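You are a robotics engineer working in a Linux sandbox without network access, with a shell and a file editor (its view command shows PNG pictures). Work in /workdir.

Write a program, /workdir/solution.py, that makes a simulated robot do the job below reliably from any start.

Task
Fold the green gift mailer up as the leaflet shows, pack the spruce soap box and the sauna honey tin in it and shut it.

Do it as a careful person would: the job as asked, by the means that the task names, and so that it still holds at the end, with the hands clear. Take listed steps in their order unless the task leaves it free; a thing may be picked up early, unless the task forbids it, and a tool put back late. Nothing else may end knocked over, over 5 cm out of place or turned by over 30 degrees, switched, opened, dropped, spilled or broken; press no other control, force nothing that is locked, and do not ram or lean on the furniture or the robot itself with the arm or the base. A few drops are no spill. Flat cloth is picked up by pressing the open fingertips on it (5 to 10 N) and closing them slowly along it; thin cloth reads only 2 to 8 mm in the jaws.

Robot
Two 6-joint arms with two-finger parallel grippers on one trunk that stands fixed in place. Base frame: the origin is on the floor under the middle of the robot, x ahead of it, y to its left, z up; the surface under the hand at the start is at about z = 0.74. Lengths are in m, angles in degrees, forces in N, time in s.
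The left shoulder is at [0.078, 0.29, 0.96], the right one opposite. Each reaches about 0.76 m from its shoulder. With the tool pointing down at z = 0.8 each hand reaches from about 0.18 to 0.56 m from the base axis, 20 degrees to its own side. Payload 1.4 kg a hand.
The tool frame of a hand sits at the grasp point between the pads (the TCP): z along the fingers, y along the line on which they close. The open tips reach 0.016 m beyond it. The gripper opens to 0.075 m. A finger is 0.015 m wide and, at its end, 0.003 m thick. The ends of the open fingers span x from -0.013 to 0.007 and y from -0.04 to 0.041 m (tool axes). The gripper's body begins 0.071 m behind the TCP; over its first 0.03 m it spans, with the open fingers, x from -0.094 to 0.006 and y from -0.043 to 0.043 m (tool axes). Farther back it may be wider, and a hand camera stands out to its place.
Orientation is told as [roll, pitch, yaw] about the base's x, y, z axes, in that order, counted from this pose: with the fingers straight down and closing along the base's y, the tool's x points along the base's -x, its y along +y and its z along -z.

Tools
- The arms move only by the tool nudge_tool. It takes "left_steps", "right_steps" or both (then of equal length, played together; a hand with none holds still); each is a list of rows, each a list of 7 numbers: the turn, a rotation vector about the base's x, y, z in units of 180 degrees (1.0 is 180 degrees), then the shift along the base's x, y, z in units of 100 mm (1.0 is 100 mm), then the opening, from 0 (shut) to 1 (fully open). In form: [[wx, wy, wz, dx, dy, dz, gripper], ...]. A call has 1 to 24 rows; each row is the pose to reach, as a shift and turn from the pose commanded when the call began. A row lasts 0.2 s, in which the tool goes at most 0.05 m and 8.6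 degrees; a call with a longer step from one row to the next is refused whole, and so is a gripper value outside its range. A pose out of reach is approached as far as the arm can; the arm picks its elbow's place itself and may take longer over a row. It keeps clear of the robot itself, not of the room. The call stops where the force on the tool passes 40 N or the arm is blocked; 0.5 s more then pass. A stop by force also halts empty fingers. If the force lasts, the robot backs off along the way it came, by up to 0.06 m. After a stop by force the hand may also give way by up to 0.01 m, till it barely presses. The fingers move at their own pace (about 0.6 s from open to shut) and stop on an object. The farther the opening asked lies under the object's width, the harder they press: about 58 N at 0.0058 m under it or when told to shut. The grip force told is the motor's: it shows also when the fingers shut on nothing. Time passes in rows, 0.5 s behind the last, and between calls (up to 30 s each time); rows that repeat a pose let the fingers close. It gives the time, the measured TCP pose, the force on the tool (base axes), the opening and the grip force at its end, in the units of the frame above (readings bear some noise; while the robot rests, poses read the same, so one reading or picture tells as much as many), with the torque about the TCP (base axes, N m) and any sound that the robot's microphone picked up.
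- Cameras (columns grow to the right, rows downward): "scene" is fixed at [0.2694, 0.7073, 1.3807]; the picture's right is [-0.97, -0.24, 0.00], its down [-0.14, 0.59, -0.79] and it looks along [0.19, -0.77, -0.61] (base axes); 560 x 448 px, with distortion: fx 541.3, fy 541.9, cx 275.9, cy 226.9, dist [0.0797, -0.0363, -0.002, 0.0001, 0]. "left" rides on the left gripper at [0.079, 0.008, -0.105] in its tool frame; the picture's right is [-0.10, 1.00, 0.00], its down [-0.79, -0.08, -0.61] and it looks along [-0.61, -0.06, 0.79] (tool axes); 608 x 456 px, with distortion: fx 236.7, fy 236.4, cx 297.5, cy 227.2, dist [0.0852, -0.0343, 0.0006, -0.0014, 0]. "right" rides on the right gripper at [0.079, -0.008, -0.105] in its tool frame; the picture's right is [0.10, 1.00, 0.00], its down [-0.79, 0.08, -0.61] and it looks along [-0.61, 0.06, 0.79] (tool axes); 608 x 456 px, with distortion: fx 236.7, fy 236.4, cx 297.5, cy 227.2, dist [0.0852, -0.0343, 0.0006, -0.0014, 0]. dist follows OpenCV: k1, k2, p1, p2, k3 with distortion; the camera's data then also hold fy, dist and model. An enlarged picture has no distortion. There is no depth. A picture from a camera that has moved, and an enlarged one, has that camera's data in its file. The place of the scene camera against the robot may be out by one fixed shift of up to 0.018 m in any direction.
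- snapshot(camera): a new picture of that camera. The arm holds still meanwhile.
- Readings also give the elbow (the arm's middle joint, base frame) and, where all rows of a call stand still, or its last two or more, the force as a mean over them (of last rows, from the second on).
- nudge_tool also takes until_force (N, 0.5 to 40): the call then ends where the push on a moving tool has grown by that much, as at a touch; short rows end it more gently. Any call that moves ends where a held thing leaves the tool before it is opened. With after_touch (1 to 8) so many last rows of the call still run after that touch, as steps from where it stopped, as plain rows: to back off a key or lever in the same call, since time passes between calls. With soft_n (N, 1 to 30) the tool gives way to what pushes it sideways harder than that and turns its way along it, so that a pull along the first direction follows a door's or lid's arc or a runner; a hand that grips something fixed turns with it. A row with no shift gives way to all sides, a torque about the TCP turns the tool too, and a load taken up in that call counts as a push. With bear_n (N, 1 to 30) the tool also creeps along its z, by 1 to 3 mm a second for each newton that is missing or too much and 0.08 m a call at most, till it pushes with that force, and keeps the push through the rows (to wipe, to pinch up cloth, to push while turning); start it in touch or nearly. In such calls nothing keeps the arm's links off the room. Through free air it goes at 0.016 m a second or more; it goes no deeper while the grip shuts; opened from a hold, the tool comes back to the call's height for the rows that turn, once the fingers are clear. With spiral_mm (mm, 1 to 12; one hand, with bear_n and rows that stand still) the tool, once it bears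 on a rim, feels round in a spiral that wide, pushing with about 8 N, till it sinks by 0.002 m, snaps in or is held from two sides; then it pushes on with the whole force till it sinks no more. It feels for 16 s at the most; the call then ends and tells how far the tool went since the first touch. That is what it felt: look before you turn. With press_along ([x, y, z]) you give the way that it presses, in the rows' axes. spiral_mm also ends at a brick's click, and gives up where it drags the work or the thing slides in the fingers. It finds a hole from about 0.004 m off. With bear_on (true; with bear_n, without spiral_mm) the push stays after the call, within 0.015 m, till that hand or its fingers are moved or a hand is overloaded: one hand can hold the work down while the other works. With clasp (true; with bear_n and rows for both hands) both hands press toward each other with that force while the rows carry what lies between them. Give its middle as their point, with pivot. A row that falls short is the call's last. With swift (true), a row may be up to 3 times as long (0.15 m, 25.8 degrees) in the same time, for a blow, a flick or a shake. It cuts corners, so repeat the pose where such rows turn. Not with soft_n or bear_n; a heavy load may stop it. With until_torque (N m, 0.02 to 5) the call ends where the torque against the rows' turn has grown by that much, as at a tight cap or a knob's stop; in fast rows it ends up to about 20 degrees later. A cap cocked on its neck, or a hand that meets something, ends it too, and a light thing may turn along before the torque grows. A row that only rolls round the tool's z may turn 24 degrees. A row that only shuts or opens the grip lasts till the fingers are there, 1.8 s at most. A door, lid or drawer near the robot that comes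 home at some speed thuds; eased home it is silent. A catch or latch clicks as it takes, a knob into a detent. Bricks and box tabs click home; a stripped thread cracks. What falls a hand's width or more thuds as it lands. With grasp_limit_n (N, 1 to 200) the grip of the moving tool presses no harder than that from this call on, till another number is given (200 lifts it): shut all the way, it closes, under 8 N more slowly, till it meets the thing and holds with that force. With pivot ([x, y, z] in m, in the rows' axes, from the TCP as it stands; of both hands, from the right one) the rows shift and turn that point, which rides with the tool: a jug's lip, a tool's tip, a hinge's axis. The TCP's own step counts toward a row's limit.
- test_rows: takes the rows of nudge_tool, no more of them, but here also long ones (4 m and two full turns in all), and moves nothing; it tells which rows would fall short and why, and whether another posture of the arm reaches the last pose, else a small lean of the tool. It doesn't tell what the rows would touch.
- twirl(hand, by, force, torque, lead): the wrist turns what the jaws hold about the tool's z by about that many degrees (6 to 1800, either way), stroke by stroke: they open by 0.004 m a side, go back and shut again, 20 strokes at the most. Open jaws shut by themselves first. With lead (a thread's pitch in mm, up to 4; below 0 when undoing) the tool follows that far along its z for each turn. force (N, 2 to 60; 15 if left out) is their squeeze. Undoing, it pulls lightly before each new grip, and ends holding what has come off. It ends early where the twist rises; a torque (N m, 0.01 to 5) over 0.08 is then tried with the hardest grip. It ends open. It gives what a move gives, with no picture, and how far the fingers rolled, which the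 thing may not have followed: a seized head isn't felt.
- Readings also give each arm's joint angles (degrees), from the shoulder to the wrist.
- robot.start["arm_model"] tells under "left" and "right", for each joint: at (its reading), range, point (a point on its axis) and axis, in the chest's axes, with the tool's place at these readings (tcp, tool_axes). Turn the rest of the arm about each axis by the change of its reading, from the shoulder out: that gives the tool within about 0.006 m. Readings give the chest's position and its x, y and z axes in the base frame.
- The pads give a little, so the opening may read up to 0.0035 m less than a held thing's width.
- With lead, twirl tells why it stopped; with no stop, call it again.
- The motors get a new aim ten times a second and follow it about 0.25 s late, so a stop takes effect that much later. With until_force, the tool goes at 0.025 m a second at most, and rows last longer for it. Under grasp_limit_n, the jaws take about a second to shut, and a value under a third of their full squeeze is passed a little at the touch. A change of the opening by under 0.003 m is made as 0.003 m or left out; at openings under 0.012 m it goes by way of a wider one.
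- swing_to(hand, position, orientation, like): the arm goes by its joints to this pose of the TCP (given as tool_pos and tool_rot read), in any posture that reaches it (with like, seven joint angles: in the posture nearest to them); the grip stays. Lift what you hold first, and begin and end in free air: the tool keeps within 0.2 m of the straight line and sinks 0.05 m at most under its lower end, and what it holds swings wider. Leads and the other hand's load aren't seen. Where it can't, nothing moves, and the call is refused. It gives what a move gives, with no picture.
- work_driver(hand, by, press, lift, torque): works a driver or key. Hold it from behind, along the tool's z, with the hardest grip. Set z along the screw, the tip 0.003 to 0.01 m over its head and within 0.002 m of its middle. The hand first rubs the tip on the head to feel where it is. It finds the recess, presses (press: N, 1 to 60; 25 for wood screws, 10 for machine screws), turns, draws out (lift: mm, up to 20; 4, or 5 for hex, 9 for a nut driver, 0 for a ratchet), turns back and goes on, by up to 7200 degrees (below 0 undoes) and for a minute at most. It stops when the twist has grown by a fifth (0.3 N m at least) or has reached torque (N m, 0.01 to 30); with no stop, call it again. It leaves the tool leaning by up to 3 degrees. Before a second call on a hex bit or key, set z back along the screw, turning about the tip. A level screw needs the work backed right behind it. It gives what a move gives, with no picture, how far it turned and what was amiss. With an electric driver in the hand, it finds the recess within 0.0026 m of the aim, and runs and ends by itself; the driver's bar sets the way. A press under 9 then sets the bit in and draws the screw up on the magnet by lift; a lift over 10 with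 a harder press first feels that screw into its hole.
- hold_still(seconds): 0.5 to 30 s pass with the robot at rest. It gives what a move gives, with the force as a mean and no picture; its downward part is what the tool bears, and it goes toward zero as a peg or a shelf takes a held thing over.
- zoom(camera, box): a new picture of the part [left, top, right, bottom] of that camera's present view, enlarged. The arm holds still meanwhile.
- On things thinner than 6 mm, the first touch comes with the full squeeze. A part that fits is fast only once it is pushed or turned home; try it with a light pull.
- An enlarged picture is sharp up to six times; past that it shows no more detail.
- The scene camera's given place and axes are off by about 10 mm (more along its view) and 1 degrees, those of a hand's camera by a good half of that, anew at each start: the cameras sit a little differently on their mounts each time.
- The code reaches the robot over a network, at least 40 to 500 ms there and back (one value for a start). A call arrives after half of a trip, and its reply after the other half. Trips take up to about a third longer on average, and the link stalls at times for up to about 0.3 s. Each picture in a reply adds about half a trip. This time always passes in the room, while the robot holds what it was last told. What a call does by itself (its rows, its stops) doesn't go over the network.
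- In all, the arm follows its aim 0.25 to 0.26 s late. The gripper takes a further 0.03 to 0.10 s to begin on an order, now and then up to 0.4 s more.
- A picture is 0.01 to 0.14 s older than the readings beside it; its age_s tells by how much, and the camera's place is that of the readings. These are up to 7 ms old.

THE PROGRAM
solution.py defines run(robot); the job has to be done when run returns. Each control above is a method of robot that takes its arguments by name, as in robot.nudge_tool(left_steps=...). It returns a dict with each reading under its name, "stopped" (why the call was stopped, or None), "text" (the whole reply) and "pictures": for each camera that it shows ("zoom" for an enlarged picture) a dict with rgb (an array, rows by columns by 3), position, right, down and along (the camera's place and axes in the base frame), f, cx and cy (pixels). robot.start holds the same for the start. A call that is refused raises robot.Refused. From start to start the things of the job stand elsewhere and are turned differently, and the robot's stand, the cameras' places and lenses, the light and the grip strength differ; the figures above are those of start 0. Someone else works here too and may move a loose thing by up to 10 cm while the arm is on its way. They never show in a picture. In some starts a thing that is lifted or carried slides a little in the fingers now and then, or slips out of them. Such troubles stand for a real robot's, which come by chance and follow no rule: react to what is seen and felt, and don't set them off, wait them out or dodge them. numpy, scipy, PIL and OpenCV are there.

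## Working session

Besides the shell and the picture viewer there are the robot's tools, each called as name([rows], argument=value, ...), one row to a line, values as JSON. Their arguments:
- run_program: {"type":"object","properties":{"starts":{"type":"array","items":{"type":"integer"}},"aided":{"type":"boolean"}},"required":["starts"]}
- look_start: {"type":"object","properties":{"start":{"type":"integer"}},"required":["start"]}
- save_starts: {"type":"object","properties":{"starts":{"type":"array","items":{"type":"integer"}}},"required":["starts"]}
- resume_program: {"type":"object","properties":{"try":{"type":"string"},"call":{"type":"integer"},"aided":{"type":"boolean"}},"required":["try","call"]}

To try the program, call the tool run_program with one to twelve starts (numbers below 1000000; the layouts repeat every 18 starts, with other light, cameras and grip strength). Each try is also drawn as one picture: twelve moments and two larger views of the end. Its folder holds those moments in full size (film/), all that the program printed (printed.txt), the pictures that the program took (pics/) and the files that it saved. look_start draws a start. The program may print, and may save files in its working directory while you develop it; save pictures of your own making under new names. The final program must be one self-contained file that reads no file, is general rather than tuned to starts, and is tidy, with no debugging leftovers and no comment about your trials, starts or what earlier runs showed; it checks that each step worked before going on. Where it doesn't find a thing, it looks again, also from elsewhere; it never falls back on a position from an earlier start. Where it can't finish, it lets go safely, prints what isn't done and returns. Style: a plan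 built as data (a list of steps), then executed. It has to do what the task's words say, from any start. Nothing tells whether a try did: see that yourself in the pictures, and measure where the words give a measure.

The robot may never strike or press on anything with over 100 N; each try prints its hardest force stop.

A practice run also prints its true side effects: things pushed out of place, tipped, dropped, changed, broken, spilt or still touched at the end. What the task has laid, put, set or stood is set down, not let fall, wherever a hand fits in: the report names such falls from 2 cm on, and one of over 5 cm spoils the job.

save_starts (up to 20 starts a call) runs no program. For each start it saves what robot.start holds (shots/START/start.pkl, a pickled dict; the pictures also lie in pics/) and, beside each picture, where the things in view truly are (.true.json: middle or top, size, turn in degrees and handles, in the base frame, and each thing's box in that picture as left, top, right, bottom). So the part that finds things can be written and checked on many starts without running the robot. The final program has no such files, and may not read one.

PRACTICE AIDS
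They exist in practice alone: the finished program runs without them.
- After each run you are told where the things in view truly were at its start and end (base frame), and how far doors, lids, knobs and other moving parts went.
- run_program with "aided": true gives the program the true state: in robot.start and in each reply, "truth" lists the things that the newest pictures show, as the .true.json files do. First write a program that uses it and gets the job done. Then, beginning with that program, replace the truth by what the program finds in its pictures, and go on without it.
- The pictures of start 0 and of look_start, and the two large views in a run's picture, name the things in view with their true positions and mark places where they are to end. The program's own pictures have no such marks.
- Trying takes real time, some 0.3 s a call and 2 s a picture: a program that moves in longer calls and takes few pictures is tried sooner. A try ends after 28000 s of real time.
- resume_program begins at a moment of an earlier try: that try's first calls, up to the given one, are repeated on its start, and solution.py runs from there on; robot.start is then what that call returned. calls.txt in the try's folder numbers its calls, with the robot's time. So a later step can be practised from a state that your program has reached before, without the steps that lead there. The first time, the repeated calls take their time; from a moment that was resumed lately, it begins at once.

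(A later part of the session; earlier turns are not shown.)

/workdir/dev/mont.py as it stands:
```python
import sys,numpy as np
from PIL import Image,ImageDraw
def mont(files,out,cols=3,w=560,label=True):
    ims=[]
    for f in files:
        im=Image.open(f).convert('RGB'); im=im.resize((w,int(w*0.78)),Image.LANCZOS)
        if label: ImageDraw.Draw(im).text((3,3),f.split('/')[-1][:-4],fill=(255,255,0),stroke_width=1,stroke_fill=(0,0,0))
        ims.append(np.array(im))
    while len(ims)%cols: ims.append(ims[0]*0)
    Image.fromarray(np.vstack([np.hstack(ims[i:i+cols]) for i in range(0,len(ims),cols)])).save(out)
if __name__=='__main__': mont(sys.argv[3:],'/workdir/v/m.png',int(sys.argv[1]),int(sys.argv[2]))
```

run_program(starts=[0,1,3,8,12,17], aided=true)

```text
start 0: the program ran to its end; ended at 153 s after 122 calls; force stops 0; side effects: none; picture: runs/068_start0/film.png
truly, at the start (base frame, m): green gift mailer middle [0.276, -0.104, 0.741], turned -76.0 degrees; spruce soap box middle [0.388, 0.231, 0.753], turned 119.0 degrees; green gift mailer inside top [0.28, -0.103, 0.743], turned -76.0 degrees; sauna honey tin middle [0.304, 0.191, 0.753], turned 109.0 degrees; green gift mailer back wall middle [0.358, -0.084, 0.741], turned to -0.0 degrees (shut 90.0, open 0.0); green gift mailer right back ear middle [0.383, -0.19, 0.741], turned to 0.0 degrees (shut 90.0, open 0.0); green gift mailer left back ear middle [0.331, 0.021, 0.741], turned to 0.0 degrees (shut 90.0, open 0.0); small order tray middle [0.348, 0.212, 0.745], turned 115.0 degrees; green gift mailer lid middle [0.439, -0.064, 0.741], turned to -0.0 degrees (shut 90.0, open 0.0); green gift mailer right outer wall middle [0.304, -0.22, 0.741], turned to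 -0.0 degrees (shut 90.0, open 0.0); green gift mailer front wall middle [0.194, -0.124, 0.741], turned to 0.0 degrees (shut 90.0, open 0.0); green gift mailer left outer wall middle [0.248, 0.011, 0.741], turned to -0.0 degrees (shut 90.0, open 0.0); green gift mailer left inner wall middle [0.232, 0.076, 0.741], turned to 0.0 degrees (shut 90.0, open 0.0); green gift mailer left wall top middle [0.24, 0.044, 0.741], turned to 0.0 degrees (shut 90.0, open 0.0); green gift mailer right lid wing middle [0.463, -0.161, 0.741], turned to 0.0 degrees (shut 90.0, open 0.0); green gift mailer right wall top middle [0.313, -0.253, 0.741], turned to 0.0 degrees (shut 90.0, open 0.0)
truly, at the end (base frame, m): green gift mailer middle [0.349, -0.107, 0.741], turned -64.0 degrees; spruce soap box middle [0.388, 0.231, 0.753], turned 119.0 degrees; green gift mailer inside top [0.352, -0.105, 0.743], turned -64.0 degrees; sauna honey tin middle [0.304, 0.192, 0.753], turned 109.0 degrees; green gift mailer right outer wall middle [0.401, -0.214, 0.742], turned to 0.0 degrees (shut 90.0, open 0.0); green gift mailer back wall middle [0.425, -0.07, 0.741], turned to -0.0 degrees (shut 90.0, open 0.0); green gift mailer right back ear middle [0.471, -0.168, 0.742], turned to 0.0 degrees (shut 90.0, open 0.0); green gift mailer front wall middle [0.273, -0.144, 0.742], turned to 0.0 degrees (shut 90.0, open 0.0); green gift mailer right wall top middle [0.416, -0.244, 0.742], turned to 0.0 degrees (shut 90.0, open 0.0); green gift mailer right front ear middle [0.322, -0.241, 0.742], turned to 0.0 degrees (shut 90.0, open 0.0); green gift mailer right inner wall middle [0.431, -0.274, 0.742], turned to -0.0 degrees (shut 90.0, open 0.0); green gift mailer left inner wall middle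 [0.266, 0.06, 0.742], turned to 0.0 degrees (shut 90.0, open 0.0); green gift mailer left wall top middle [0.281, 0.03, 0.742], turned to 0.0 degrees (shut 90.0, open 0.0); green gift mailer left outer wall middle [0.296, 0.0, 0.742], turned to 0.0 degrees (shut 90.0, open 0.0); green gift mailer lid middle [0.499, -0.033, 0.741], turned to 0.0 degrees (shut 90.0, open 0.0); green gift mailer right lid wing middle [0.543, -0.122, 0.742], turned to 0.0 degrees (shut 90.0, open 0.0)
truly, parts that move: green gift mailer back wall turns from 90 (shut) to 0 (open) degrees: -0 at the start, -0 to -0 on the way, -0 at the end; green gift mailer right back ear turns from 90 (shut) to 0 (open) degrees: 0 at the start, 0 to 0 on the way, 0 at the end; green gift mailer left back ear turns from 90 (shut) to 0 (open) degrees: 0 at the start, 0 to 0 on the way, 0 at the end; green gift mailer lid turns from 90 (shut) to 0 (open) degrees: -0 at the start, -0 to -0 on the way, 0 at the end; green gift mailer right outer wall turns from 90 (shut) to 0 (open) degrees: -0 at the start, -0 to -0 on the way, 0 at the end; green gift mailer front wall turns from 90 (shut) to 0 (open) degrees: 0 at the start, 0 to 0 on the way, 0 at the end; green gift mailer left outer wall turns from 90 (shut) to 0 (open) degrees: -0 at the start, -0 to -0 on the way, 0 at the end; green gift mailer left inner wall turns from 90 (shut) to 0 (open) degrees: 0 at the start, 0 to 0 on the way, 0 at the end

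start 1: the program ran to its end; ended at 261 s after 200 calls; force stops 0; side effects: none; picture: runs/068_start1/film.png
truly, at the start (base frame, m): green gift mailer middle [0.377, -0.184, 0.741], turned -67.0 degrees; spruce soap box middle [0.517, 0.135, 0.753], turned 101.0 degrees; green gift mailer inside top [0.381, -0.182, 0.743], turned -67.0 degrees; sauna honey tin middle [0.425, 0.123, 0.753], turned 91.0 degrees; green gift mailer left front ear middle [0.259, -0.116, 0.741], turned to -0.0 degrees (shut 90.0, open 0.0); green gift mailer front wall middle [0.3, -0.216, 0.741], turned to 0.0 degrees (shut 90.0, open 0.0); green gift mailer left outer wall middle [0.331, -0.074, 0.741], turned to -0.0 degrees (shut 90.0, open 0.0); green gift mailer left wall top middle [0.318, -0.043, 0.741], turned to 0.0 degrees (shut 90.0, open 0.0); green gift mailer left inner wall middle [0.305, -0.012, 0.741], turned to 0.0 degrees (shut 90.0, open 0.0); green gift mailer left back ear middle [0.412, -0.051, 0.741], turned to 0.0 degrees (shut 90.0, open 0.0); green gift mailer back wall middle [0.455, -0.151, 0.741], turned to -0.0 degrees (shut 90.0, open 0.0); water jug middle [0.485, 0.67, 0.912], turned -70.0 degrees; green gift mailer right front ear middle [0.343, -0.316, 0.741], turned to -0.0 degrees (shut 90.0, open 0.0); green gift mailer right outer wall middle [0.423, -0.294, 0.741], turned to -0.0 degrees (shut 90.0, open 0.0); green gift mailer right wall top middle [0.437, -0.325, 0.741], turned to 0.0 degrees (shut 90.0, open 0.0); green gift mailer right back ear middle [0.496, -0.252, 0.741], turned to 0.0 degrees (shut 90.0, open 0.0)
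truly, at the end (base frame, m): green gift mailer middle [0.369, -0.174, 0.742], turned -74.0 degrees; spruce soap box middle [0.517, 0.135, 0.753], turned 101.0 degrees; green gift mailer inside top [0.373, -0.173, 0.743], turned -74.0 degrees; sauna honey tin middle [0.425, 0.123, 0.753], turned 91.0 degrees; green gift mailer right outer wall middle [0.402, -0.289, 0.742], turned to 0.0 degrees (shut 90.0, open 0.0); green gift mailer right wall top middle [0.411, -0.321, 0.742], turned to -0.0 degrees (shut 90.0, open 0.0); green gift mailer right back ear middle [0.479, -0.256, 0.742], turned to 0.0 degrees (shut 90.0, open 0.0); green gift mailer right front ear middle [0.319, -0.302, 0.742], turned to 0.0 degrees (shut 90.0, open 0.0); green gift mailer back wall middle [0.45, -0.151, 0.741], turned to 0.0 degrees (shut 90.0, open 0.0); green gift mailer front wall middle [0.288, -0.198, 0.742], turned to 0.0 degrees (shut 90.0, open 0.0); green gift mailer right inner wall middle [0.42, -0.353, 0.742], turned to -0.0 degrees (shut 90.0, open 0.0); green gift mailer left inner wall middle [0.317, 0.004, 0.742], turned to -0.0 degrees (shut 90.0, open 0.0); green gift mailer left wall top middle [0.327, -0.028, 0.742], turned to -0.0 degrees (shut 90.0, open 0.0); green gift mailer left outer wall middle [0.336, -0.06, 0.742], turned to 0.0 degrees (shut 90.0, open 0.0); green gift mailer left front ear middle [0.259, -0.093, 0.742], turned to 0.0 degrees (shut 90.0, open 0.0); green gift mailer right lid wing middle [0.558, -0.224, 0.742], turned to 0.0 degrees (shut 90.0, open 0.0)
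truly, parts that move: green gift mailer left front ear turns from 90 (shut) to 0 (open) degrees: -0 at the start, -0 to -0 on the way, 0 at the end; green gift mailer front wall turns from 90 (shut) to 0 (open) degrees: 0 at the start, 0 to 0 on the way, 0 at the end; green gift mailer left outer wall turns from 90 (shut) to 0 (open) degrees: -0 at the start, -0 to -0 on the way, 0 at the end; green gift mailer left wall top turns from 90 (shut) to 0 (open) degrees: 0 at the start, 0 to 0 on the way, -0 at the end; green gift mailer left inner wall turns from 90 (shut) to 0 (open) degrees: 0 at the start, 0 to 0 on the way, -0 at the end; green gift mailer left back ear turns from 90 (shut) to 0 (open) degrees: 0 at the start, 0 to 0 on the way, 0 at the end; green gift mailer back wall turns from 90 (shut) to 0 (open) degrees: -0 at the start, -0 to -0 on the way, 0 at the end; green gift mailer right front ear turns from 90 (shut) to 0 (open) degrees: -0 at the start, -0 to -0 on the way, 0 at the end

start 3: the program ran to its end; ended at 127 s after 99 calls; force stops 0; side effects: none; picture: runs/068_start3/film.png
truly, at the start (base frame, m): green gift mailer middle [0.271, -0.176, 0.741], turned -124.0 degrees; spruce soap box middle [0.436, 0.218, 0.753], turned 150.0 degrees; green gift mailer inside top [0.275, -0.178, 0.743], turned -124.0 degrees; sauna honey tin middle [0.383, 0.141, 0.753], turned 140.0 degrees; water jug middle [0.385, 0.67, 0.912], turned -70.0 degrees; green gift mailer left outer wall middle [0.338, -0.077, 0.741], turned to -0.0 degrees (shut 90.0, open 0.0); green gift mailer back wall middle [0.342, -0.223, 0.741], turned to -0.0 degrees (shut 90.0, open 0.0); green gift mailer front wall middle [0.201,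 -0.129, 0.741], turned to 0.0 degrees (shut 90.0, open 0.0); green gift mailer left back ear middle [0.401, -0.132, 0.741], turned to 0.0 degrees (shut 90.0, open 0.0); green gift mailer left wall top middle [0.357, -0.049, 0.741], turned to 0.0 degrees (shut 90.0, open 0.0); green gift mailer left front ear middle [0.263, -0.039, 0.741], turned to -0.0 degrees (shut 90.0, open 0.0); green gift mailer left inner wall middle [0.375, -0.021, 0.741], turned to 0.0 degrees (shut 90.0, open 0.0); green gift mailer right outer wall middle [0.205, -0.275, 0.741], turned to -0.0 degrees (shut 90.0, open 0.0); green gift mailer lid middle [0.41, -0.269, 0.741], turned to -0.0 degrees (shut 90.0, open 0.0); green gift mailer right back ear middle [0.28, -0.312, 0.741], turned to 0.0 degrees (shut 90.0, open 0.0); green gift mailer left lid wing middle [0.466, -0.187, 0.741], turned to 0.0 degrees (shut 90.0, open 0.0)
truly, at the end (base frame, m): green gift mailer middle [0.373, -0.161, 0.742], turned -122.0 degrees; spruce soap box middle [0.436, 0.218, 0.753], turned 150.0 degrees; green gift mailer inside top [0.376, -0.163, 0.743], turned -122.0 degrees; sauna honey tin middle [0.383, 0.141, 0.753], turned 140.0 degrees; green gift mailer right outer wall middle [0.31, -0.262, 0.742], turned to 0.0 degrees (shut 90.0, open 0.0); green gift mailer back wall middle [0.444, -0.206, 0.741], turned to 0.0 degrees (shut 90.0, open 0.0); green gift mailer right back ear middle [0.385, -0.297, 0.742], turned to 0.1 degrees (shut 90.0, open 0.0); green gift mailer front wall middle [0.301, -0.116, 0.742], turned to 0.1 degrees (shut 90.0, open 0.0); green gift mailer right wall top middle [0.292, -0.29, 0.742], turned to -0.0 degrees (shut 90.0, open 0.0); green gift mailer right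 front ear middle [0.245, -0.209, 0.742], turned to 0.0 degrees (shut 90.0, open 0.0); green gift mailer left inner wall middle [0.472, -0.003, 0.742], turned to 0.0 degrees (shut 90.0, open 0.0); green gift mailer left wall top middle [0.454, -0.031, 0.742], turned to 0.0 degrees (shut 90.0, open 0.0); green gift mailer left outer wall middle [0.436, -0.06, 0.742], turned to 0.0 degrees (shut 90.0, open 0.0); green gift mailer left front ear middle [0.36, -0.024, 0.742], turned to 0.0 degrees (shut 90.0, open 0.0); green gift mailer right inner wall middle [0.274, -0.318, 0.742], turned to -0.0 degrees (shut 90.0, open 0.0); green gift mailer lid middle [0.515, -0.25, 0.742], turned to 0.1 degrees (shut 90.0, open 0.0)
truly, parts that move: green gift mailer left outer wall turns from 90 (shut) to 0 (open) degrees: -0 at the start, -0 to 0.5 on the way, 0 at the end; green gift mailer back wall turns from 90 (shut) to 0 (open) degrees: -0 at the start, -0 to 0.4 on the way, 0 at the end; green gift mailer front wall turns from 90 (shut) to 0 (open) degrees: 0 at the start, -0.1 to 0.9 on the way, 0.1 at the end; green gift mailer left back ear turns from 90 (shut) to 0 (open) degrees: 0 at the start, 0 to 0.1 on the way, 0.1 at the end; green gift mailer left wall top turns from 90 (shut) to 0 (open) degrees: 0 at the start, 0 to 0.1 on the way, 0 at the end; green gift mailer left front ear turns from 90 (shut) to 0 (open) degrees: -0 at the start, -0 to -0 on the way, 0 at the end; green gift mailer left inner wall turns from 90 (shut) to 0 (open) degrees: 0 at the start, 0 to 0 on the way, 0 at the end; green gift mailer right outer wall turns from 90 (shut) to 0 (open) degrees: -0 at the start, -0 to 0.5 on the way, 0 at the end

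start 8: the program ran to its end; ended at 36 s after 38 calls; force stops 0; side effects: gift box is still touched; picture: runs/068_start8/film.png
truly, at the start (base frame, m): green gift mailer middle [0.216, -0.218, 0.741], turned -102.0 degrees; spruce soap box middle [0.29, 0.154, 0.753], turned -40.0 degrees; green gift mailer inside top [0.22, -0.219, 0.743], turned -102.0 degrees; sauna honey tin middle [0.355, 0.221, 0.753], turned -50.0 degrees; green gift mailer lid middle [0.38, -0.254, 0.741], turned to -0.0 degrees (shut 90.0, open 0.0); green gift mailer back wall middle [0.299, -0.236, 0.741], turned to -0.0 degrees (shut 90.0, open 0.0); green gift mailer left lid wing middle [0.401, -0.157, 0.741], turned to 0.0 degrees (shut 90.0, open 0.0); small order tray middle [0.322, 0.186, 0.745], turned -44.0 degrees; green gift mailer tuck flap middle [0.457, -0.271, 0.741], turned to -0.0 degrees (shut 90.0, open 0.0); green gift mailer left back ear middle [0.32, -0.13, 0.741], turned to 0.0 degrees (shut 90.0, open 0.0); green gift mailer right lid wing middle [0.359, -0.351, 0.741], turned to 0.0 degrees (shut 90.0, open 0.0); green gift mailer right back ear middle [0.274, -0.342, 0.741], turned to 0.0 degrees (shut 90.0, open 0.0); green gift mailer left inner wall middle [0.255, -0.036, 0.741], turned to 0.0 degrees (shut 90.0, open 0.0); green gift mailer left outer wall middle [0.241, -0.102, 0.741], turned to -0.0 degrees (shut 90.0, open 0.0); green gift mailer left wall top middle [0.248, -0.069, 0.741], turned to 0.0 degrees (shut 90.0, open 0.0); green gift mailer right outer wall middle [0.191, -0.334, 0.741], turned to -0.0 degrees (shut 90.0, open 0.0)
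truly, at the end (base frame, m): green gift mailer middle [0.216, -0.218, 0.741], turned -102.0 degrees; spruce soap box middle [0.29, 0.154, 0.753], turned -40.0 degrees; green gift mailer inside top [0.22, -0.219, 0.743], turned -102.0 degrees; sauna honey tin middle [0.355, 0.221, 0.753], turned -50.0 degrees; green gift mailer back wall middle [0.299, -0.236, 0.741], turned to -0.0 degrees (shut 90.0, open 0.0); green gift mailer right outer wall middle [0.191, -0.334, 0.742], turned to 0.0 degrees (shut 90.0, open 0.0); green gift mailer front wall middle [0.134, -0.2, 0.742], turned to 0.0 degrees (shut 90.0, open 0.0); green gift mailer right back ear middle [0.274, -0.342, 0.742], turned to 0.0 degrees (shut 90.0, open 0.0); green gift mailer right wall top middle [0.183, -0.367, 0.742], turned to -0.0 degrees (shut 90.0, open 0.0); green gift mailer right front ear middle [0.112, -0.307, 0.742], turned to 0.0 degrees (shut 90.0, open 0.0); green gift mailer left outer wall middle [0.241, -0.102, 0.742], turned to 0.0 degrees (shut 90.0, open 0.0); green gift mailer left back ear middle [0.32, -0.13, 0.741], turned to 0.0 degrees (shut 90.0, open 0.0); green gift mailer lid middle [0.379, -0.254, 0.741], turned to -0.0 degrees (shut 90.0, open 0.0); green gift mailer right inner wall middle [0.176, -0.4, 0.742], turned to -0.0 degrees (shut 90.0, open 0.0); green gift mailer left front ear middle [0.158, -0.094, 0.742], turned to 0.0 degrees (shut 90.0, open 0.0); green gift mailer right lid wing middle [0.359, -0.351, 0.741], turned to 0.0 degrees (shut 90.0, open 0.0)
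truly, parts that move: green gift mailer lid turns from 90 (shut) to 0 (open) degrees: -0 at the start, -0 to -0 on the way, -0 at the end; green gift mailer back wall turns from 90 (shut) to 0 (open) degrees: -0 at the start, -0 to -0 on the way, -0 at the end; green gift mailer left lid wing turns from 90 (shut) to 0 (open) degrees: 0 at the start, 0 to 0 on the way, 0 at the end; green gift mailer tuck flap turns from 90 (shut) to 0 (open) degrees: -0 at the start, -0 to -0 on the way, -0 at the end; green gift mailer left back ear turns from 90 (shut) to 0 (open) degrees: 0 at the start, 0 to 0 on the way, 0 at the end; green gift mailer right lid wing turns from 90 (shut) to 0 (open) degrees: 0 at the start, 0 to 0 on the way, 0 at the end; green gift mailer right back ear turns from 90 (shut) to 0 (open) degrees: 0 at the start, 0 to 0 on the way, 0 at the end; green gift mailer left inner wall turns from 90 (shut) to 0 (open) degrees: 0 at the start, 0 to 0 on the way, -0 at the end

start 12: the program ran to its end; ended at 131 s after 118 calls; force stops 0; side effects: none; picture: runs/068_start12/film.png
truly, at the start (base frame, m): green gift mailer middle [0.388, -0.031, 0.741], turned -112.0 degrees; spruce soap box middle [0.525, 0.338, 0.753], turned -114.0 degrees; green gift mailer inside top [0.392, -0.033, 0.743], turned -112.0 degrees; sauna honey tin middle [0.607, 0.294, 0.753], turned -124.0 degrees; green gift mailer left front ear middle [0.352, 0.101, 0.741], turned to -0.0 degrees (shut 90.0, open 0.0); green gift mailer left inner wall middle [0.458, 0.141, 0.741], turned to 0.0 degrees (shut 90.0, open 0.0); green gift mailer right inner wall middle [0.318, -0.204, 0.741], turned to 0.0 degrees (shut 90.0, open 0.0); green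 gift mailer left wall top middle [0.445, 0.11, 0.741], turned to 0.0 degrees (shut 90.0, open 0.0); green gift mailer left outer wall middle [0.433, 0.079, 0.741], turned to -0.0 degrees (shut 90.0, open 0.0); green gift mailer right wall top middle [0.33, -0.173, 0.741], turned to 0.0 degrees (shut 90.0, open 0.0); green gift mailer front wall middle [0.31, 0.0, 0.741], turned to 0.0 degrees (shut 90.0, open 0.0); green gift mailer right outer wall middle [0.343, -0.142, 0.741], turned to -0.0 degrees (shut 90.0, open 0.0); small order tray middle [0.565, 0.317, 0.745], turned -118.0 degrees; green gift mailer right back ear middle [0.424, -0.163, 0.741], turned to 0.0 degrees (shut 90.0, open 0.0); green gift mailer left back ear middle [0.506, 0.038, 0.741], turned to 0.0 degrees (shut 90.0, open 0.0); green gift mailer right front ear middle [0.27, -0.101, 0.741], turned to -0.0 degrees (shut 90.0, open 0.0)
truly, at the end (base frame, m): green gift mailer middle [0.391, -0.087, 0.742], turned -109.0 degrees; spruce soap box middle [0.525, 0.338, 0.753], turned -114.0 degrees; green gift mailer inside top [0.395, -0.088, 0.743], turned -109.0 degrees; sauna honey tin middle [0.607, 0.294, 0.753], turned -124.0 degrees; green gift mailer right outer wall middle [0.352, -0.199, 0.742], turned to 0.0 degrees (shut 90.0, open 0.0); green gift mailer back wall middle [0.471, -0.115, 0.741], turned to -0.0 degrees (shut 90.0, open 0.0); green gift mailer right back ear middle [0.434, -0.217, 0.742], turned to 0.0 degrees (shut 90.0, open 0.0); green gift mailer front wall middle [0.312, -0.059, 0.742], turned to 0.0 degrees (shut 90.0, open 0.0); green gift mailer right wall top middle [0.341, -0.231, 0.742], turned to -0.0 degrees (shut 90.0, open 0.0); green gift mailer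 right front ear middle [0.277, -0.162, 0.742], turned to 0.0 degrees (shut 90.0, open 0.0); green gift mailer right inner wall middle [0.33, -0.263, 0.742], turned to -0.0 degrees (shut 90.0, open 0.0); green gift mailer left inner wall middle [0.453, 0.089, 0.742], turned to -0.0 degrees (shut 90.0, open 0.0); green gift mailer left wall top middle [0.442, 0.057, 0.742], turned to -0.0 degrees (shut 90.0, open 0.0); green gift mailer left outer wall middle [0.43, 0.025, 0.742], turned to 0.0 degrees (shut 90.0, open 0.0); green gift mailer lid middle [0.549, -0.142, 0.741], turned to 0.0 degrees (shut 90.0, open 0.0); green gift mailer right lid wing middle [0.517, -0.236, 0.742], turned to 0.0 degrees (shut 90.0, open 0.0)
truly, parts that move: green gift mailer left front ear turns from 90 (shut) to 0 (open) degrees: -0 at the start, -0 to -0 on the way, 0 at the end; green gift mailer left inner wall turns from 90 (shut) to 0 (open) degrees: 0 at the start, 0 to 0 on the way, -0 at the end; green gift mailer right inner wall turns from 90 (shut) to 0 (open) degrees: 0 at the start, 0 to 0 on the way, -0 at the end; green gift mailer left wall top turns from 90 (shut) to 0 (open) degrees: 0 at the start, 0 to 0 on the way, -0 at the end; green gift mailer left outer wall turns from 90 (shut) to 0 (open) degrees: -0 at the start, -0 to 0.1 on the way, 0 at the end; green gift mailer right wall top turns from 90 (shut) to 0 (open) degrees: 0 at the start, 0 to 0 on the way, -0 at the end; green gift mailer front wall turns from 90 (shut) to 0 (open) degrees: 0 at the start, 0 to 0 on the way, 0 at the end; green gift mailer right outer wall turns from 90 (shut) to 0 (open) degrees: -0 at the start, -0 to -0 on the way, 0 at the end

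start 17: the program ran to its end; ended at 165 s after 145 calls; force stops 0; side effects: none; picture: runs/068_start17/film.png
truly, at the start (base frame, m): green gift mailer middle [0.384, -0.171, 0.741], turned -88.0 degrees; spruce soap box middle [0.39, 0.144, 0.753], turned -112.0 degrees; green gift mailer inside top [0.388, -0.171, 0.743], turned -88.0 degrees; sauna honey tin middle [0.474, 0.103, 0.753], turned -122.0 degrees; water jug middle [0.485, 0.67, 0.912], turned -70.0 degrees; green gift mailer front wall middle [0.3, -0.174, 0.741], turned to 0.0 degrees (shut 90.0, open 0.0); green gift mailer left front ear middle [0.297, -0.065, 0.741], turned to -0.0 degrees (shut 90.0, open 0.0); green gift mailer left outer wall middle [0.38, -0.052, 0.741], turned to -0.0 degrees (shut 90.0, open 0.0); green gift mailer right front ear middle [0.305, -0.283, 0.741], turned to -0.0 degrees (shut 90.0, open 0.0); green gift mailer left wall top middle [0.378, -0.018, 0.741], turned to 0.0 degrees (shut 90.0, open 0.0); green gift mailer back wall middle [0.468, -0.168, 0.741], turned to -0.0 degrees (shut 90.0, open 0.0); green gift mailer right outer wall middle [0.388, -0.29, 0.741], turned to -0.0 degrees (shut 90.0, open 0.0); green gift mailer left inner wall middle [0.377, 0.015, 0.741], turned to 0.0 degrees (shut 90.0, open 0.0); green gift mailer left back ear middle [0.463, -0.059, 0.741], turned to 0.0 degrees (shut 90.0, open 0.0); green gift mailer right wall top middle [0.389, -0.324, 0.741], turned to 0.0 degrees (shut 90.0, open 0.0); green gift mailer right back ear middle [0.471, -0.277, 0.741], turned to 0.0 degrees (shut 90.0, open 0.0)
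truly, at the end (base frame, m): green gift mailer middle [0.383, -0.17, 0.742], turned -88.0 degrees; spruce soap box middle [0.39, 0.144, 0.753], turned -112.0 degrees; green gift mailer inside top [0.387, -0.169, 0.743], turned -88.0 degrees; sauna honey tin middle [0.474, 0.103, 0.753], turned -122.0 degrees; green gift mailer right outer wall middle [0.387, -0.289, 0.742], turned to 0.0 degrees (shut 90.0, open 0.0); green gift mailer back wall middle [0.468, -0.167, 0.742], turned to 0.0 degrees (shut 90.0, open 0.0); green gift mailer right back ear middle [0.47, -0.276, 0.742], turned to 0.0 degrees (shut 90.0, open 0.0); green gift mailer front wall middle [0.299, -0.172, 0.742], turned to 0.0 degrees (shut 90.0, open 0.0); green gift mailer right wall top middle [0.388, -0.322, 0.742], turned to -0.0 degrees (shut 90.0, open 0.0); green gift mailer right front ear middle [0.303, -0.281, 0.742], turned to 0.0 degrees (shut 90.0, open 0.0); green gift mailer right inner wall middle [0.389, -0.356, 0.742], turned to -0.0 degrees (shut 90.0, open 0.0); green gift mailer left inner wall middle [0.377, 0.016, 0.742], turned to -0.0 degrees (shut 90.0, open 0.0); green gift mailer left wall top middle [0.378, -0.017, 0.742], turned to -0.0 degrees (shut 90.0, open 0.0); green gift mailer left outer wall middle [0.379, -0.051, 0.742], turned to 0.0 degrees (shut 90.0, open 0.0); green gift mailer lid middle [0.55, -0.164, 0.742], turned to -0.0 degrees (shut 90.0, open 0.0); green gift mailer right lid wing middle [0.554, -0.264, 0.742], turned to 0.0 degrees (shut 90.0, open 0.0)
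truly, parts that move: green gift mailer front wall turns from 90 (shut) to 0 (open) degrees: 0 at the start, 0 to 0 on the way, 0 at the end; green gift mailer left front ear turns from 90 (shut) to 0 (open) degrees: -0 at the start, -0 to -0 on the way, 0 at the end; green gift mailer left outer wall turns from 90 (shut) to 0 (open) degrees: -0 at the start, -0 to -0 on the way, 0 at the end; green gift mailer right front ear turns from 90 (shut) to 0 (open) degrees: -0 at the start, -0 to -0 on the way, 0 at the end; green gift mailer left wall top turns from 90 (shut) to 0 (open) degrees: 0 at the start, 0 to 0 on the way, -0 at the end; green gift mailer back wall turns from 90 (shut) to 0 (open) degrees: -0 at the start, -0 to -0 on the way, 0 at the end; green gift mailer right outer wall turns from 90 (shut) to 0 (open) degrees: -0 at the start, -0 to -0 on the way, 0 at the end; green gift mailer left inner wall turns from 90 (shut) to 0 (open) degrees: 0 at the start, 0 to 0 on the way, -0 at the end
```

```bash
cd /workdir/runs; for n in 0 12; do echo == $n; head -38 068_start$n/log.txt | cut -c1-150; done; echo; tail -22 068_start8/log.txt | cut -c1-220; grep -h -E "Trouble|bench" 068*/log.txt | sort | uniq -c
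```

```text
== 0
1  look r 0.91 d65,-48,6 W276,-105,15 | M(276,-104,0,14,0) SOAP(388,231,12,119,0) TIN(304,191,12,109,0) TRAY(348,212,4,115,0)
2  look l 0.97 d-5,9,0 W277,-110,14 |
3 survey l 173,307,160 e-1,1,0 F-1,0,1 g72/0.0 r 37,-102,159 e-2,1,-1 F3,0,0 g72/0.0 |
4  look r 0.99 d1,-4,-3 W274,-107,14 |
5  look l 0.99 d-1,-1,1 W274,-107,14 |
6 survey l 105,144,161 e1,-2,1 F-1,3,-2 g72/0.0 r 40,-239,159 e1,0,-1 F-3,0,-2 g72/0.1 |
7  look r 0.96 d2,-1,0 W273,-104,14 |
8  look l 0.96 d-1,1,0 W274,-105,14 |
== ckpt 0 call 8 t=6.5 find the mailer and the tray | 276,-104,0,14,0
bench 376,-105,-22 tray 342,209,24
9 travel<park l -20,180,135 e0,0,0 F1,-2,0 g72/0.2 |
10 travel<approach r 6,-27,32 e-5,0,1 F0,0,1 g69/0.0 |
11  look r 0.94 d-1,1,2 W273,-105,13 |
13 pin<slide_blank r 8,-23,5 e-4,-3,0 F-3,0,26 g69/0.1 |
14 pin<slide_blank r 10,-21,7 e-2,-1,2 F-3,-2,3 g69/0.1 |
15 pin<slide_blank r 10,-22,5 e-2,-2,0 F-3,-1,23 g69/0.1 |
16 pin<slide_blank r 11,-21,6 e-1,-1,2 F-2,-2,2 g69/0.0 |
Trouble in the step "slide the blank there": the blank is not held down.
18 let_go<let_go l -23,176,136 e-1,-1,0 F2,-2,-1 g75/0.1 |
19 withdraw<let_go l -21,189,174 e2,-2,1 F0,1,-2 g75/0.0 |
20 withdraw<release r 9,-43,92 e1,0,0 F-1,0,-1 g69/0.1 |
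22 travel<park l -18,181,134 e2,1,-1 F0,0,1 g70/0.1 |
23 travel<approach r 5,-29,31 e-5,-2,-1 F1,-1,0 g69/0.0 |
24  look r 0.95 d-1,0,0 W274,-105,14 |
26 pin<slide_blank r 9,-24,5 e-3,-4,0 F-3,0,24 g69/0.1 |
27 pin<slide_blank r 11,-22,6 e-1,-2,2 F-3,-2,4 g69/0.0 |
28 pin<slide_blank r 10,-23,5 e-2,-3,0 F0,0,18 g69/0.1 |
29 pin<slide_blank r 11,-23,5 e-1,-3,1 F1,0,13 g69/0.0 |
30 slide_blank r 11,-16,6 e-1,4,1 F-1,-3,3 g69/0.1 | M(297,-96,0,21,0)
31 withdraw<release r 12,-41,91 e4,2,-1 F0,0,-2 g69/0.1 |
32 travel<approach r 11,-62,94 e-1,-2,-1 F2,2,-1 g69/0.0 |
33  look r 0.90 d29,-27,-1 W294,-98,21 B=-0/-0 |
35 travel<approach r 10,-60,94 e-2,0,0 F0,0,-1 g69/0.0 |
36  look r 0.92 d-1,-3,1 W293,-96,21 B=0/-0 |
38 travel<park l -19,180,135 e1,0,0 F2,-3,1 g70/0.1 |
39 travel<approach r 6,-29,31 e-5,-2,-1 F0,0,1 g69/0.1 |
40  look r 0.94 d0,3,1 W294,-98,21 |
42 pin<slide_blank r 8,-23,5 e-4,-3,0 F-3,1,23 g69/0.1 |
== 12
1  look r 0.96 d102,-118,-3 W382,-29,-21 | M(388,-31,0,-22,0) SOAP(525,338,12,-114,0) TIN(607,294,12,-124,0) TRAY(565,317,4,-118,0)
2  look l 0.98 d-9,2,3 W382,-33,-21 |
3 survey l -108,239,159 e-1,-1,-1 F0,-1,2 g72/0.0 r 19,-172,159 e-2,-1,-1 F-2,-3,-1 g72/0.1 |
4  look r 0.97 d-2,-6,5 W382,-31,-22 |
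5  look l 0.99 d0,1,0 W381,-31,-22 |
6 survey l -73,70,159 e-1,0,-1 F-4,1,-1 g72/0.0 r 100,-283,161 e0,-1,1 F-4,-1,-1 g72/0.1 |
7  look r 0.96 d0,2,-2 W381,-32,-22 |
8  look l 0.93 d-2,0,1 W380,-32,-21 |
== ckpt 0 call 8 t=6.6 find the mailer and the tray | 388,-31,0,-22,0
bench 376,-105,-22 tray 552,317,150
9 travel<park l -20,179,136 e0,-1,1 F-5,0,0 g72/0.1 |
10 travel<approach r 9,-31,31 e-2,-4,-1 F0,0,2 g69/0.1 |
11  look r 0.92 d-1,3,5 W380,-36,-22 |
13 pin<slide_blank r 11,-25,5 e-1,-5,0 F1,-1,18 g69/0.0 |
14 pin<slide_blank r 10,-24,5 e-2,-4,0 F1,-1,12 g69/0.0 |
15 slide_blank r 15,-10,6 e3,10,1 F-1,5,14 g69/1.1 | M(392,-75,0,-20,0)
16 withdraw<release r 9,-38,90 e1,5,-1 F0,1,-1 g69/0.0 |
17 travel<approach r 12,-60,93 e0,0,-2 F3,2,0 g69/0.1 |
18  look r 0.92 d-1,-28,-1 W383,-79,-19 B=-0/-0 |
20 travel<approach r 9,-61,94 e-3,-1,-1 F-2,-2,-1 g69/0.1 |
21  look r 0.90 d-1,0,1 W384,-79,-19 B=-0/-0 |
23 travel<park l -19,178,136 e1,-2,1 F-4,-1,0 g69/0.1 |
24 travel<approach r 9,-30,33 e-2,-2,1 F0,0,1 g69/0.0 |
25  look r 0.93 d1,2,1 W383,-81,-19 |
27 pin<slide_blank r 10,-23,5 e-2,-3,0 F1,-1,20 g69/0.1 |
28 pin<slide_blank r 11,-22,6 e-1,-2,1 F1,-1,11 g69/0.1 |
29 slide_blank r 14,-11,5 e2,9,1 F-1,6,12 g69/1.0 | M(392,-83,0,-20,0)
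30 withdraw<release r 10,-40,91 e2,3,-1 F0,1,-2 g69/0.0 |
31 travel<approach r 10,-62,93 e-2,-2,-2 F2,2,-1 g69/0.1 |
32  look r 0.91 d-4,-20,-1 W383,-87,-19 B=-0/-0 |
34 travel<approach r 11,-61,94 e-1,-1,-1 F-2,-3,0 g69/0.1 |
35  look r 0.90 d0,-1,1 W383,-86,-19 B=-0/-0 |
37 travel<park l -20,178,133 e0,-2,-2 F5,0,-1 g69/0.0 |
38 travel<approach r 8,-31,30 e-3,-4,-2 F1,-1,2 g69/0.1 |
39  look r 0.93 d0,2,0 W382,-88,-19 |
41 pin<slide_blank r 9,-25,4 e-3,-5,-1 F0,-2,22 g69/0.1 |
42 pin<slide_blank r 10,-24,5 e-2,-4,1 F2,-1,9 g69/0.0 |
43 slide_blank r 13,-14,5 e1,6,1 F-1,6,11 g69/0.5 | M(392,-86,0,-19,0)

18 travel<park l -20,181,136 e0,1,1 F0,1,2 g70/0.1 |
19 travel<approach r 7,-27,77 e-4,0,-1 F1,-1,1 g68/0.1 |
   ! None ["row 2 (row 2: the arm would meet the robot's body; short by 0.027 m and 1.0 degrees)"]
20 travel<approach r 13,-25,57 e2,3,25 F0,-1,1 g68/0.0 |
Trouble in the step "slide the blank there": the right hand does not get to the mailer.
22 let_go<let_go l -19,180,133 e-1,0,0 F-1,1,0 g75/0.1 |
23 withdraw<let_go l -16,191,170 e2,-2,0 F-1,0,-2 g75/0.1 |
24 let_go<let_go r 15,-25,56 e2,-1,-1 F0,-1,0 g75/0.0 |
25 withdraw<let_go r 18,-41,128 e8,3,1 F0,1,-2 g75/0.1 |
27 travel<park l -20,181,136 e0,1,1 F0,1,1 g70/0.1 |
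28 travel<approach r 5,-30,78 e-5,-2,0 F2,0,1 g68/0.0 |
29 travel<approach r 13,-27,33 e3,1,1 F0,1,1 g68/0.2 |
30  look r 0.90 d0,-5,-1 W210,-218,-14 |
   ! None ["row 5 (row 5: the arm would meet the robot's body; short by 0.005 m and 1.0 degrees)"]
32 pin<slide_blank r 12,-23,5 e0,-3,1 F2,-3,32 g68/0.0 |
Trouble in the step "slide the blank there": the right arm did not get through its move.
34 let_go<let_go l -20,175,133 e0,1,0 F0,1,0 g75/0.1 |
35 withdraw<let_go l -19,188,171 e2,0,0 F0,0,-2 g75/0.1 |
36 let_go<let_go r 13,-25,5 e1,-3,-1 F2,-3,33 g75/0.1 |
   ! None ["row 2 (row 2: the arm would meet the robot's body; short by 0.026 m and 1.0 degrees)"]
37 withdraw<let_go r 17,-24,8 e9,20,-84 F2,0,10 g75/0.1 |
FAILED 2 slide the blank there
      4 Trouble in the step "raise the front wall": the blank is not held down.
      2 Trouble in the step "raise the front wall": the front edge slipped off the finger.
      5 Trouble in the step "slide the blank there": the blank does not follow the hand.
      4 Trouble in the step "slide the blank there": the blank is not held down.
      1 Trouble in the step "slide the blank there": the right arm did not get through its move.
      2 Trouble in the step "slide the blank there": the right hand does not get to the mailer.
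      1 bench 376,-105,-22 tray 315,176,48
      1 bench 376,-105,-22 tray 342,209,24
      1 bench 376,-105,-22 tray 552,317,150
      1 bench 376,-165,-24 tray 414,176,54
      1 bench 376,-175,-22 tray 426,128,156
      1 bench 376,-180,-22 tray 474,119,6
```

```bash
cd /workdir/dev; grep -n "bear_n" *.py old/*.py old/src1/*.py | cut -c1-220 | head -12; sed -n '9,200p' ../runs/068_start3/log.txt | grep -v -E "let_go|park" | cut -c1-130 | head -62
```

```text
== ckpt 0 call 8 t=7.7 find the mailer and the tray | 271,-176,0,-34,0
bench 376,-165,-24 tray 414,176,54
10 travel<approach r 8,-33,31 e-3,-6,-1 F0,1,2 g69/0.0 |
11  look r 0.95 d2,-1,0 W278,-180,-34 |
13 pin<slide_blank r 10,-25,4 e-2,-5,-1 F4,-2,28 g69/0.1 |
14 pin<slide_blank r 11,-23,5 e-1,-3,1 F-1,-2,4 g69/0.1 |
15 pin<slide_blank r 14,-19,5 e2,1,0 F1,0,13 g69/0.0 |
16 slide_blank r -18,-44,6 e-30,-24,1 F-7,-6,18 g68/0.1 | M(320,-171,1,-31,0)
17 withdraw<release r 13,-43,92 e5,0,0 F-1,1,-1 g69/0.1 | M(337,-166,1,-30,0)
18 travel<approach r 11,-61,94 e-1,-1,-1 F2,2,0 g69/0.0 |
19  look r 0.96 d30,24,0 W344,-172,-30 B=0/0 |
21 travel<approach r 14,-60,95 e2,0,0 F2,2,-1 g69/0.0 |
22  look r 0.92 d1,-2,0 W344,-170,-30 B=0/0 |
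25 travel<approach r 8,-31,31 e-3,-3,-1 F0,0,2 g69/0.1 |
26  look r 0.96 d0,2,2 W343,-172,-30 |
28 pin<slide_blank r 10,-23,5 e-2,-3,0 F1,-1,23 g69/0.1 |
29 pin<slide_blank r 11,-22,6 e-1,-2,1 F-1,-1,7 g69/0.1 |
30 pin<slide_blank r 11,-23,5 e-1,-3,0 F-2,-4,15 g69/0.0 |
31 slide_blank r 7,-30,5 e-5,-10,0 F-6,-3,13 g69/0.1 | M(356,-164,0,-28,0)
32 withdraw<release r 12,-39,92 e4,4,0 F0,1,-2 g69/0.1 |
33 travel<approach r 11,-60,95 e-1,0,0 F3,2,0 g69/0.0 |
34  look r 0.98 d13,11,-1 W363,-170,-27 B=0/0 |
36 travel<approach r 12,-59,95 e0,1,0 F2,2,-1 g69/0.2 |
37  look r 0.92 d1,-1,0 W363,-169,-27 B=1/0 |
40 travel<approach r 7,-29,32 e-4,-2,0 F0,0,1 g69/0.1 |
41  look r 0.95 d-1,3,1 W362,-171,-28 |
43 pin<slide_blank r 11,-23,4 e-1,-3,-1 F-2,-1,22 g69/0.0 |
44 pin<slide_blank r 10,-21,5 e-2,-1,1 F-1,-1,5 g69/0.0 |
45 pin<slide_blank r 11,-23,5 e-1,-3,0 F-1,0,16 g69/0.0 |
46 slide_blank r 5,-30,5 e-7,-10,0 F-7,-4,14 g68/0.0 | M(361,-164,0,-27,0)
47 withdraw<release r 10,-42,91 e2,1,-1 F-1,-1,-2 g69/0.1 |
48 travel<approach r 12,-60,94 e0,0,-1 F2,2,0 g69/0.1 |
49  look r 0.95 d7,6,-2 W370,-168,-27 B=0/0 |
== ckpt 2 call 50 t=61.5 slide the blank there | 361,-164,0,-27,0
51 travel<approach r 82,-42,31 e-3,-2,0 F0,0,2 g0/43.1 |
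52  look r 0.92 d0,0,3 W369,-168,-27 |
54 pin<raise_front r 79,-30,2 e-3,-5,-5 F-1,-2,27 g0/42.8 |
55 travel<approach l -124,59,19 e-4,3,1 F0,0,1 g40/0.0 |
56  look l 0.92 d4,2,1 W366,-166,-26 |
58 raise_front l -120,58,1 e0,2,2 F-2,2,4 g40/0.0 |
59 raise_front l -109,61,2 e5,5,5 F-8,1,1 g40/3.1 | M(364,-163,1,-28,0)
60 raise_front l -108,62,2 e6,6,7 F-9,1,2 g40/2.6 |
61 raise_front l -106,65,2 e8,9,8 F-10,2,1 g40/3.7 |
62 raise_front l -105,66,2 e9,10,9 F-8,1,2 g40/2.9 | M(367,-163,1,-30,0)
63 raise_front l -32,57,130 e17,1,-2 F-6,3,-1 g40/0.0 |
Trouble in the step "raise the front wall": the front edge slipped off the finger.
67 withdraw<release r 95,-71,83 e4,1,0 F0,0,-1 g0/43.3 |
69 travel<approach r 81,-42,31 e-3,-2,0 F0,-1,1 g0/43.1 |
70  look r 0.93 d-4,1,0 W371,-165,-29 |
72 pin<raise_front r 79,-31,3 e-3,-6,-4 F0,-3,28 g0/43.2 |
73 travel<approach l -123,56,19 e-3,0,1 F0,0,1 g40/0.1 |
74  look l 0.96 d1,1,0 W371,-165,-29 |
76 raise_front l -121,55,0 e-1,-1,1 F-1,2,6 g40/0.2 |
77 raise_front l -108,59,3 e6,3,6 F-9,2,1 g40/3.1 |
78 raise_front l -107,60,2 e7,4,7 F-10,1,2 g40/3.1 | M(371,-161,1,-31,0)
79 raise_front l -106,61,1 e8,5,7 F-9,2,1 g40/2.9 |
80 raise_front l -105,62,1 e9,6,9 F-10,1,2 g40/3.3 |
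81 raise_front l -31,53,129 e18,-3,-3 F-5,3,0 g40/0.0 |
Trouble in the step "raise the front wall": the front edge slipped off the finger.
85 withdraw<release r 96,-70,82 e6,2,-2 F-1,1,-1 g0/44.0 |
88 travel<approach r 9,-30,32 e-2,-3,0 F0,0,2 g68/0.0 |
89  look r 0.98 d-1,-2,0 W375,-164,-32 |
```

```bash
cd /workdir/runs; grep -l -i -E "raise|tip_up|edge" */log.txt | tr '\n' ' '; grep -n "def " ../dev/e14.py ../dev/e15.py ../dev/e16.py | cut -c1-70 | tr '\n' ' '; python3 ../dev/mont.py 3 1500 068_start3/t063.png 068_start3/s057.jpg 068_start0/film/*05*
```

```text
068_start12/log.txt 068_start3/log.txt ../dev/e14.py:1:def att(s,c,*le): return attitude(s*c,*[(s*a,t) for a, ../dev/e14.py:2:def lift(b,h,d): ../dev/e14.py:4:def nrm(way,a): return way*cos(a+90)+UP*sin(a+90) ../dev/e14.py:6:def away(b,h,d=100): ../dev/e14.py:8:def snd(b): ../dev/e14.py:11:def park(b,h): b.travel(h,Pose((-20,170*h,135),att(h, ../dev/e14.py:12:def crush(b,h,p,H,way,r): ../dev/e14.py:17:def back(b): ../dev/e14.py:22:    def P(B,r,t=0,deep=0,k=1): ../dev/e14.py:31:def over(b): ../dev/e14.py:40:def wallpt(s,O,psi,r,u=0,off=0): ../dev/e14.py:43:def lever(b,h,H,way,rad,A,a0,a1,load,keep=False): ../dev/e14.py:52:def ear(b,s,w): ../dev/e14.py:54:    def P(E,r=38,off=3): ../dev/e14.py:64:def earsR(b): ../dev/e14.py:66:def earsL(b): ../dev/e14.py:68:def upright(b,h=L): ../dev/e14.py:70:    def P(B,g): return Pose(folded({'back':B,n:87})[n ../dev/e14.py:75:def slide(b,h,to): ../dev/e14.py:77:def grab(b,h,f=12,v=38): ../dev/e14.py:81:def letgo(b,h): ../dev/e14.py:83:def knee(b,s): ../dev/e14.py:91:def shovel(b,s): ../dev/e14.py:93:    def P(O,r,t,f=0,dz=0): return Pose(polar(H,n,O,r) ../dev/e14.py:99:def feel(b,s): ../dev/e14.py:105:def PP(s,d,z,t,g=None,fv=0,fz=0,u=-28,lu=20): return ../dev/e14.py:106:def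 roll(b,s): ../dev/e14.py:111:def seat(b,s): ../dev/e14.py:112:    def Q(g,z=30,t=0,f=0): return Pose((-15,s*(89.7- ../dev/e14.py:120:def home(b,s): ../dev/e14.py:125:def brace(b,s=L): ../dev/e14.py:129:def S(f,s): ../dev/e14.py:133:def run(robot): stages(X,robot,TODO) ../dev/e15.py:1:def item(b,name): ../dev/e15.py:3:def pk(b,soap): ../dev/e15.py:17:def pack(b): ../dev/e15.py:19:def wing(b,s): ../dev/e15.py:21:    def P(E,r=38,off=3): ../dev/e15.py:29:def grab2(b,h,f=12,v=32): ../dev/e15.py:33:def wingR(b): grab2(b,L); wing(b,R) ../dev/e15.py:34:def wingL(b): letgo(b,L); park(b,L); grab2(b,R); wing ../dev/e16.py:1:def shut0(b): ../dev/e16.py:7:def tk(Ld,T,s,o=0,v=20): ../dev/e16.py:10:def tuck(b): ../dev/e16.py:12:    def P(Ld,T,g=0): return Pose(tk(Ld,T,24),att(R,90 ../dev/e16.py:18:def shut1(b): ../dev/e16.py:20:    def Q(pt,lu,push=None): return Pose(pt,att(R,90,( ../dev/e16.py:21:    def P(Ld,T,s=35,o=1.5,f=2.5): 
```

```bash
cd /workdir/dev; sed -n '43,51p' e14.py; grep -n -A22 "def front" x1.py e13.py e12.py | cut -c1-220 | head -50; for r in $(ls -d ../runs/0[2-5]*); do echo -n "$(basename $r):$(grep -o 'ckpt [a-zA-Z0-9]*' $r/log.txt 2>/dev/null | cut -d' ' -f2 | tr '\n' ',') "; done
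```

```text
def lever(b,h,H,way,rad,A,a0,a1,load,keep=False):
    E=polar(H,way,a0,rad); off=A[:,2]*min(24,E[2]+1.5)/-A[2,2]; off[0]*=way[0]**2; p=Pose(E+off,A,40,way,corner=7*(A[2,0]<-.1)); z=UP*(-1.5 if E[2]<15 else 0)
    b.go(h,p.but(way*10+UP*15),p.but(way*8)); b.go(h,p.but(z+way*6),p.but(z,push=-way*load),step=8); b.pr('catch',h)
    arc=[a for a in a0+vec(1,2,4,8,14,22,30,40,50,60,70,80,90) if a<a1-3]+[a1]
    for k in range(0,len(arc),5):
        b.go(h,*[p.but(point=polar(H,way,a,rad)+off,push=-way*max(2.5,load*cos(a))+UP*1.5*cos(a)) for a in arc[k:k+5]]); b.pr(f'a{arc[k:k+5][-1]:.0f}',h)
    if keep: return
    b.go(h,*[p.but(point=polar(H,way,a,rad)+off) for a in np.linspace(a1,a1*.4,4)[1:]],p.but(point=polar(H,way,a1*.35,rad)+off+way*18)); b.pr('back',h)

020_start11: 020_start13: 021_start11: 021_start13: 021_start17: 022_start11: 022_start13: 023_start11: 023_start13: 024_start13: 025_start13: 025_start2: 026_start13: 027_start13:begin,first,second,over,rev, 028_start13:over,back, 029_start13:over,back,earsL,earsR, 030_start13:earsL,earsR,side1,side2,roll, 031_start13: 032_start13:over,back,earsL,earsR, 033_start13: 033_start2: 034_start13:begin,first,second,over,back,earsL,earsR,side1, 035_start13:earsL,earsR,side1,roll, 036_start13:side1, 037_start13:roll, 038_start13:roll,fix,click, 039_start13: 040_start13:fix,roll, 041_start13:back,over, 042_start13:over, 043_start13:over, 044_start13:over,earsL,earsR, 045_start13:earsL,earsR,grabR,kneeL,shovelL,roll, 046_start13:shovelL,roll, 047_start13:roll,seat, 048_start13:roll,seat, 049_start13:feel,roll,seat, 050_start13:seat, 051_start13:earsL,earsR,grabR,kneeL,shovelL,feel,roll,seat, 052_start13:seat, 053_start13:seat, 054_start13:earsR,earsL, 055_start13:upright,kneeL,shovelL,feel,roll,seat, 056_start13:home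,homeL, 057_start13:brace,kneeR,shovelR,feelR,rollR,seatR,homeR, 058_start13:brace,kneeR,shovelR,feelR, 059_start13:brace,kneeR,shovelR,feelR,rollR,seatR,homeR, 
```

View /workdir/v/m.png

```text
read_image /workdir/v/m.png failed: ret.returncode=1, ret.stderr=b'convert: the picture is 4500x1170 pixels; each side may be at most 4096\n'
```

```bash
cd /workdir/runs; sed -n '1,/ckpt second/p' 034_start13/log.txt | cut -c1-200; grep -n -A26 "def first" ../dev/*.py ../dev/old/*.py | cut -d: -f1 | cut -d- -f1 | sort -u; python3 ../dev/mont.py 2 600 068_start3/t063.png 068_start3/s057.jpg
```

```text
   look1 r 0.89 d-354,126,-734 |  M-10,-3,0 y-3 t0
   look3 r 0.90 d5,-1,-2 | 
== ckpt begin call 5 t=3.0
   look5 r 0.92 d-6,4,2 | 
hold r 80,-28,4 e-2,-3,-3 F2,-0,25 g0/45.8 | 
   look6 l 0.96 d-4,6,1 | 
push0 8.0 -3.0 l -112,61,3 e2,5,6 F-11,2,6 g41/4.7 | 
arc l -48,66,132 e1,10,-1 F-7,4,0 g40/1.9 | B=48 F=7 lo=2 ro=3 M20,2,41 y-1 t48
down l -123,56,30 e-1,-0,0 F-1,1,1 g66/0.1 | B=13 lo=3 ro=3 M3,1,13 y-1 t13
== ckpt first call 16 t=20.4
a25 l -101,61,50 e-7,7,-0 F-2,-3,-1 g67/1.8 | B=17 lo=3 ro=3 M4,1,16 y-1 t17
a40 l -82,62,88 e-12,9,1 F-7,2,2 g67/1.7 | B=31 F=2 lo=3 ro=4 M10,2,29 y-1 t32
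a55 l -52,66,118 e-14,13,2 F-9,6,4 g40/2.3 | B=44 F=5 lo=4 ro=5 M21,4,38 y-3 t44
a72 l 8,58,143 e2,5,5 F-7,4,2 g40/1.3 | B=67 F=8 lbe=-2 lo=3 ro=2 M39,3,51 y-3 t67
pinch l 2,57,140 e-5,4,2 F2,-2,7 g2/59.6 | B=61 F=17 lbe=-2 lo=3 ro=2 M34,2,49 y-2 t61
low l -46,56,44 e8,0,8 F-3,3,17 g2/60.1 | B=26 F=87 M12,6,0 y0 t0
   look7 r 0.83 d-8,-12,-2 F=89 B=29 L=-3 | B=26 F=87 M12,6,0 y0 t0
== ckpt second call 25 t=29.4
../dev/x1.py
```

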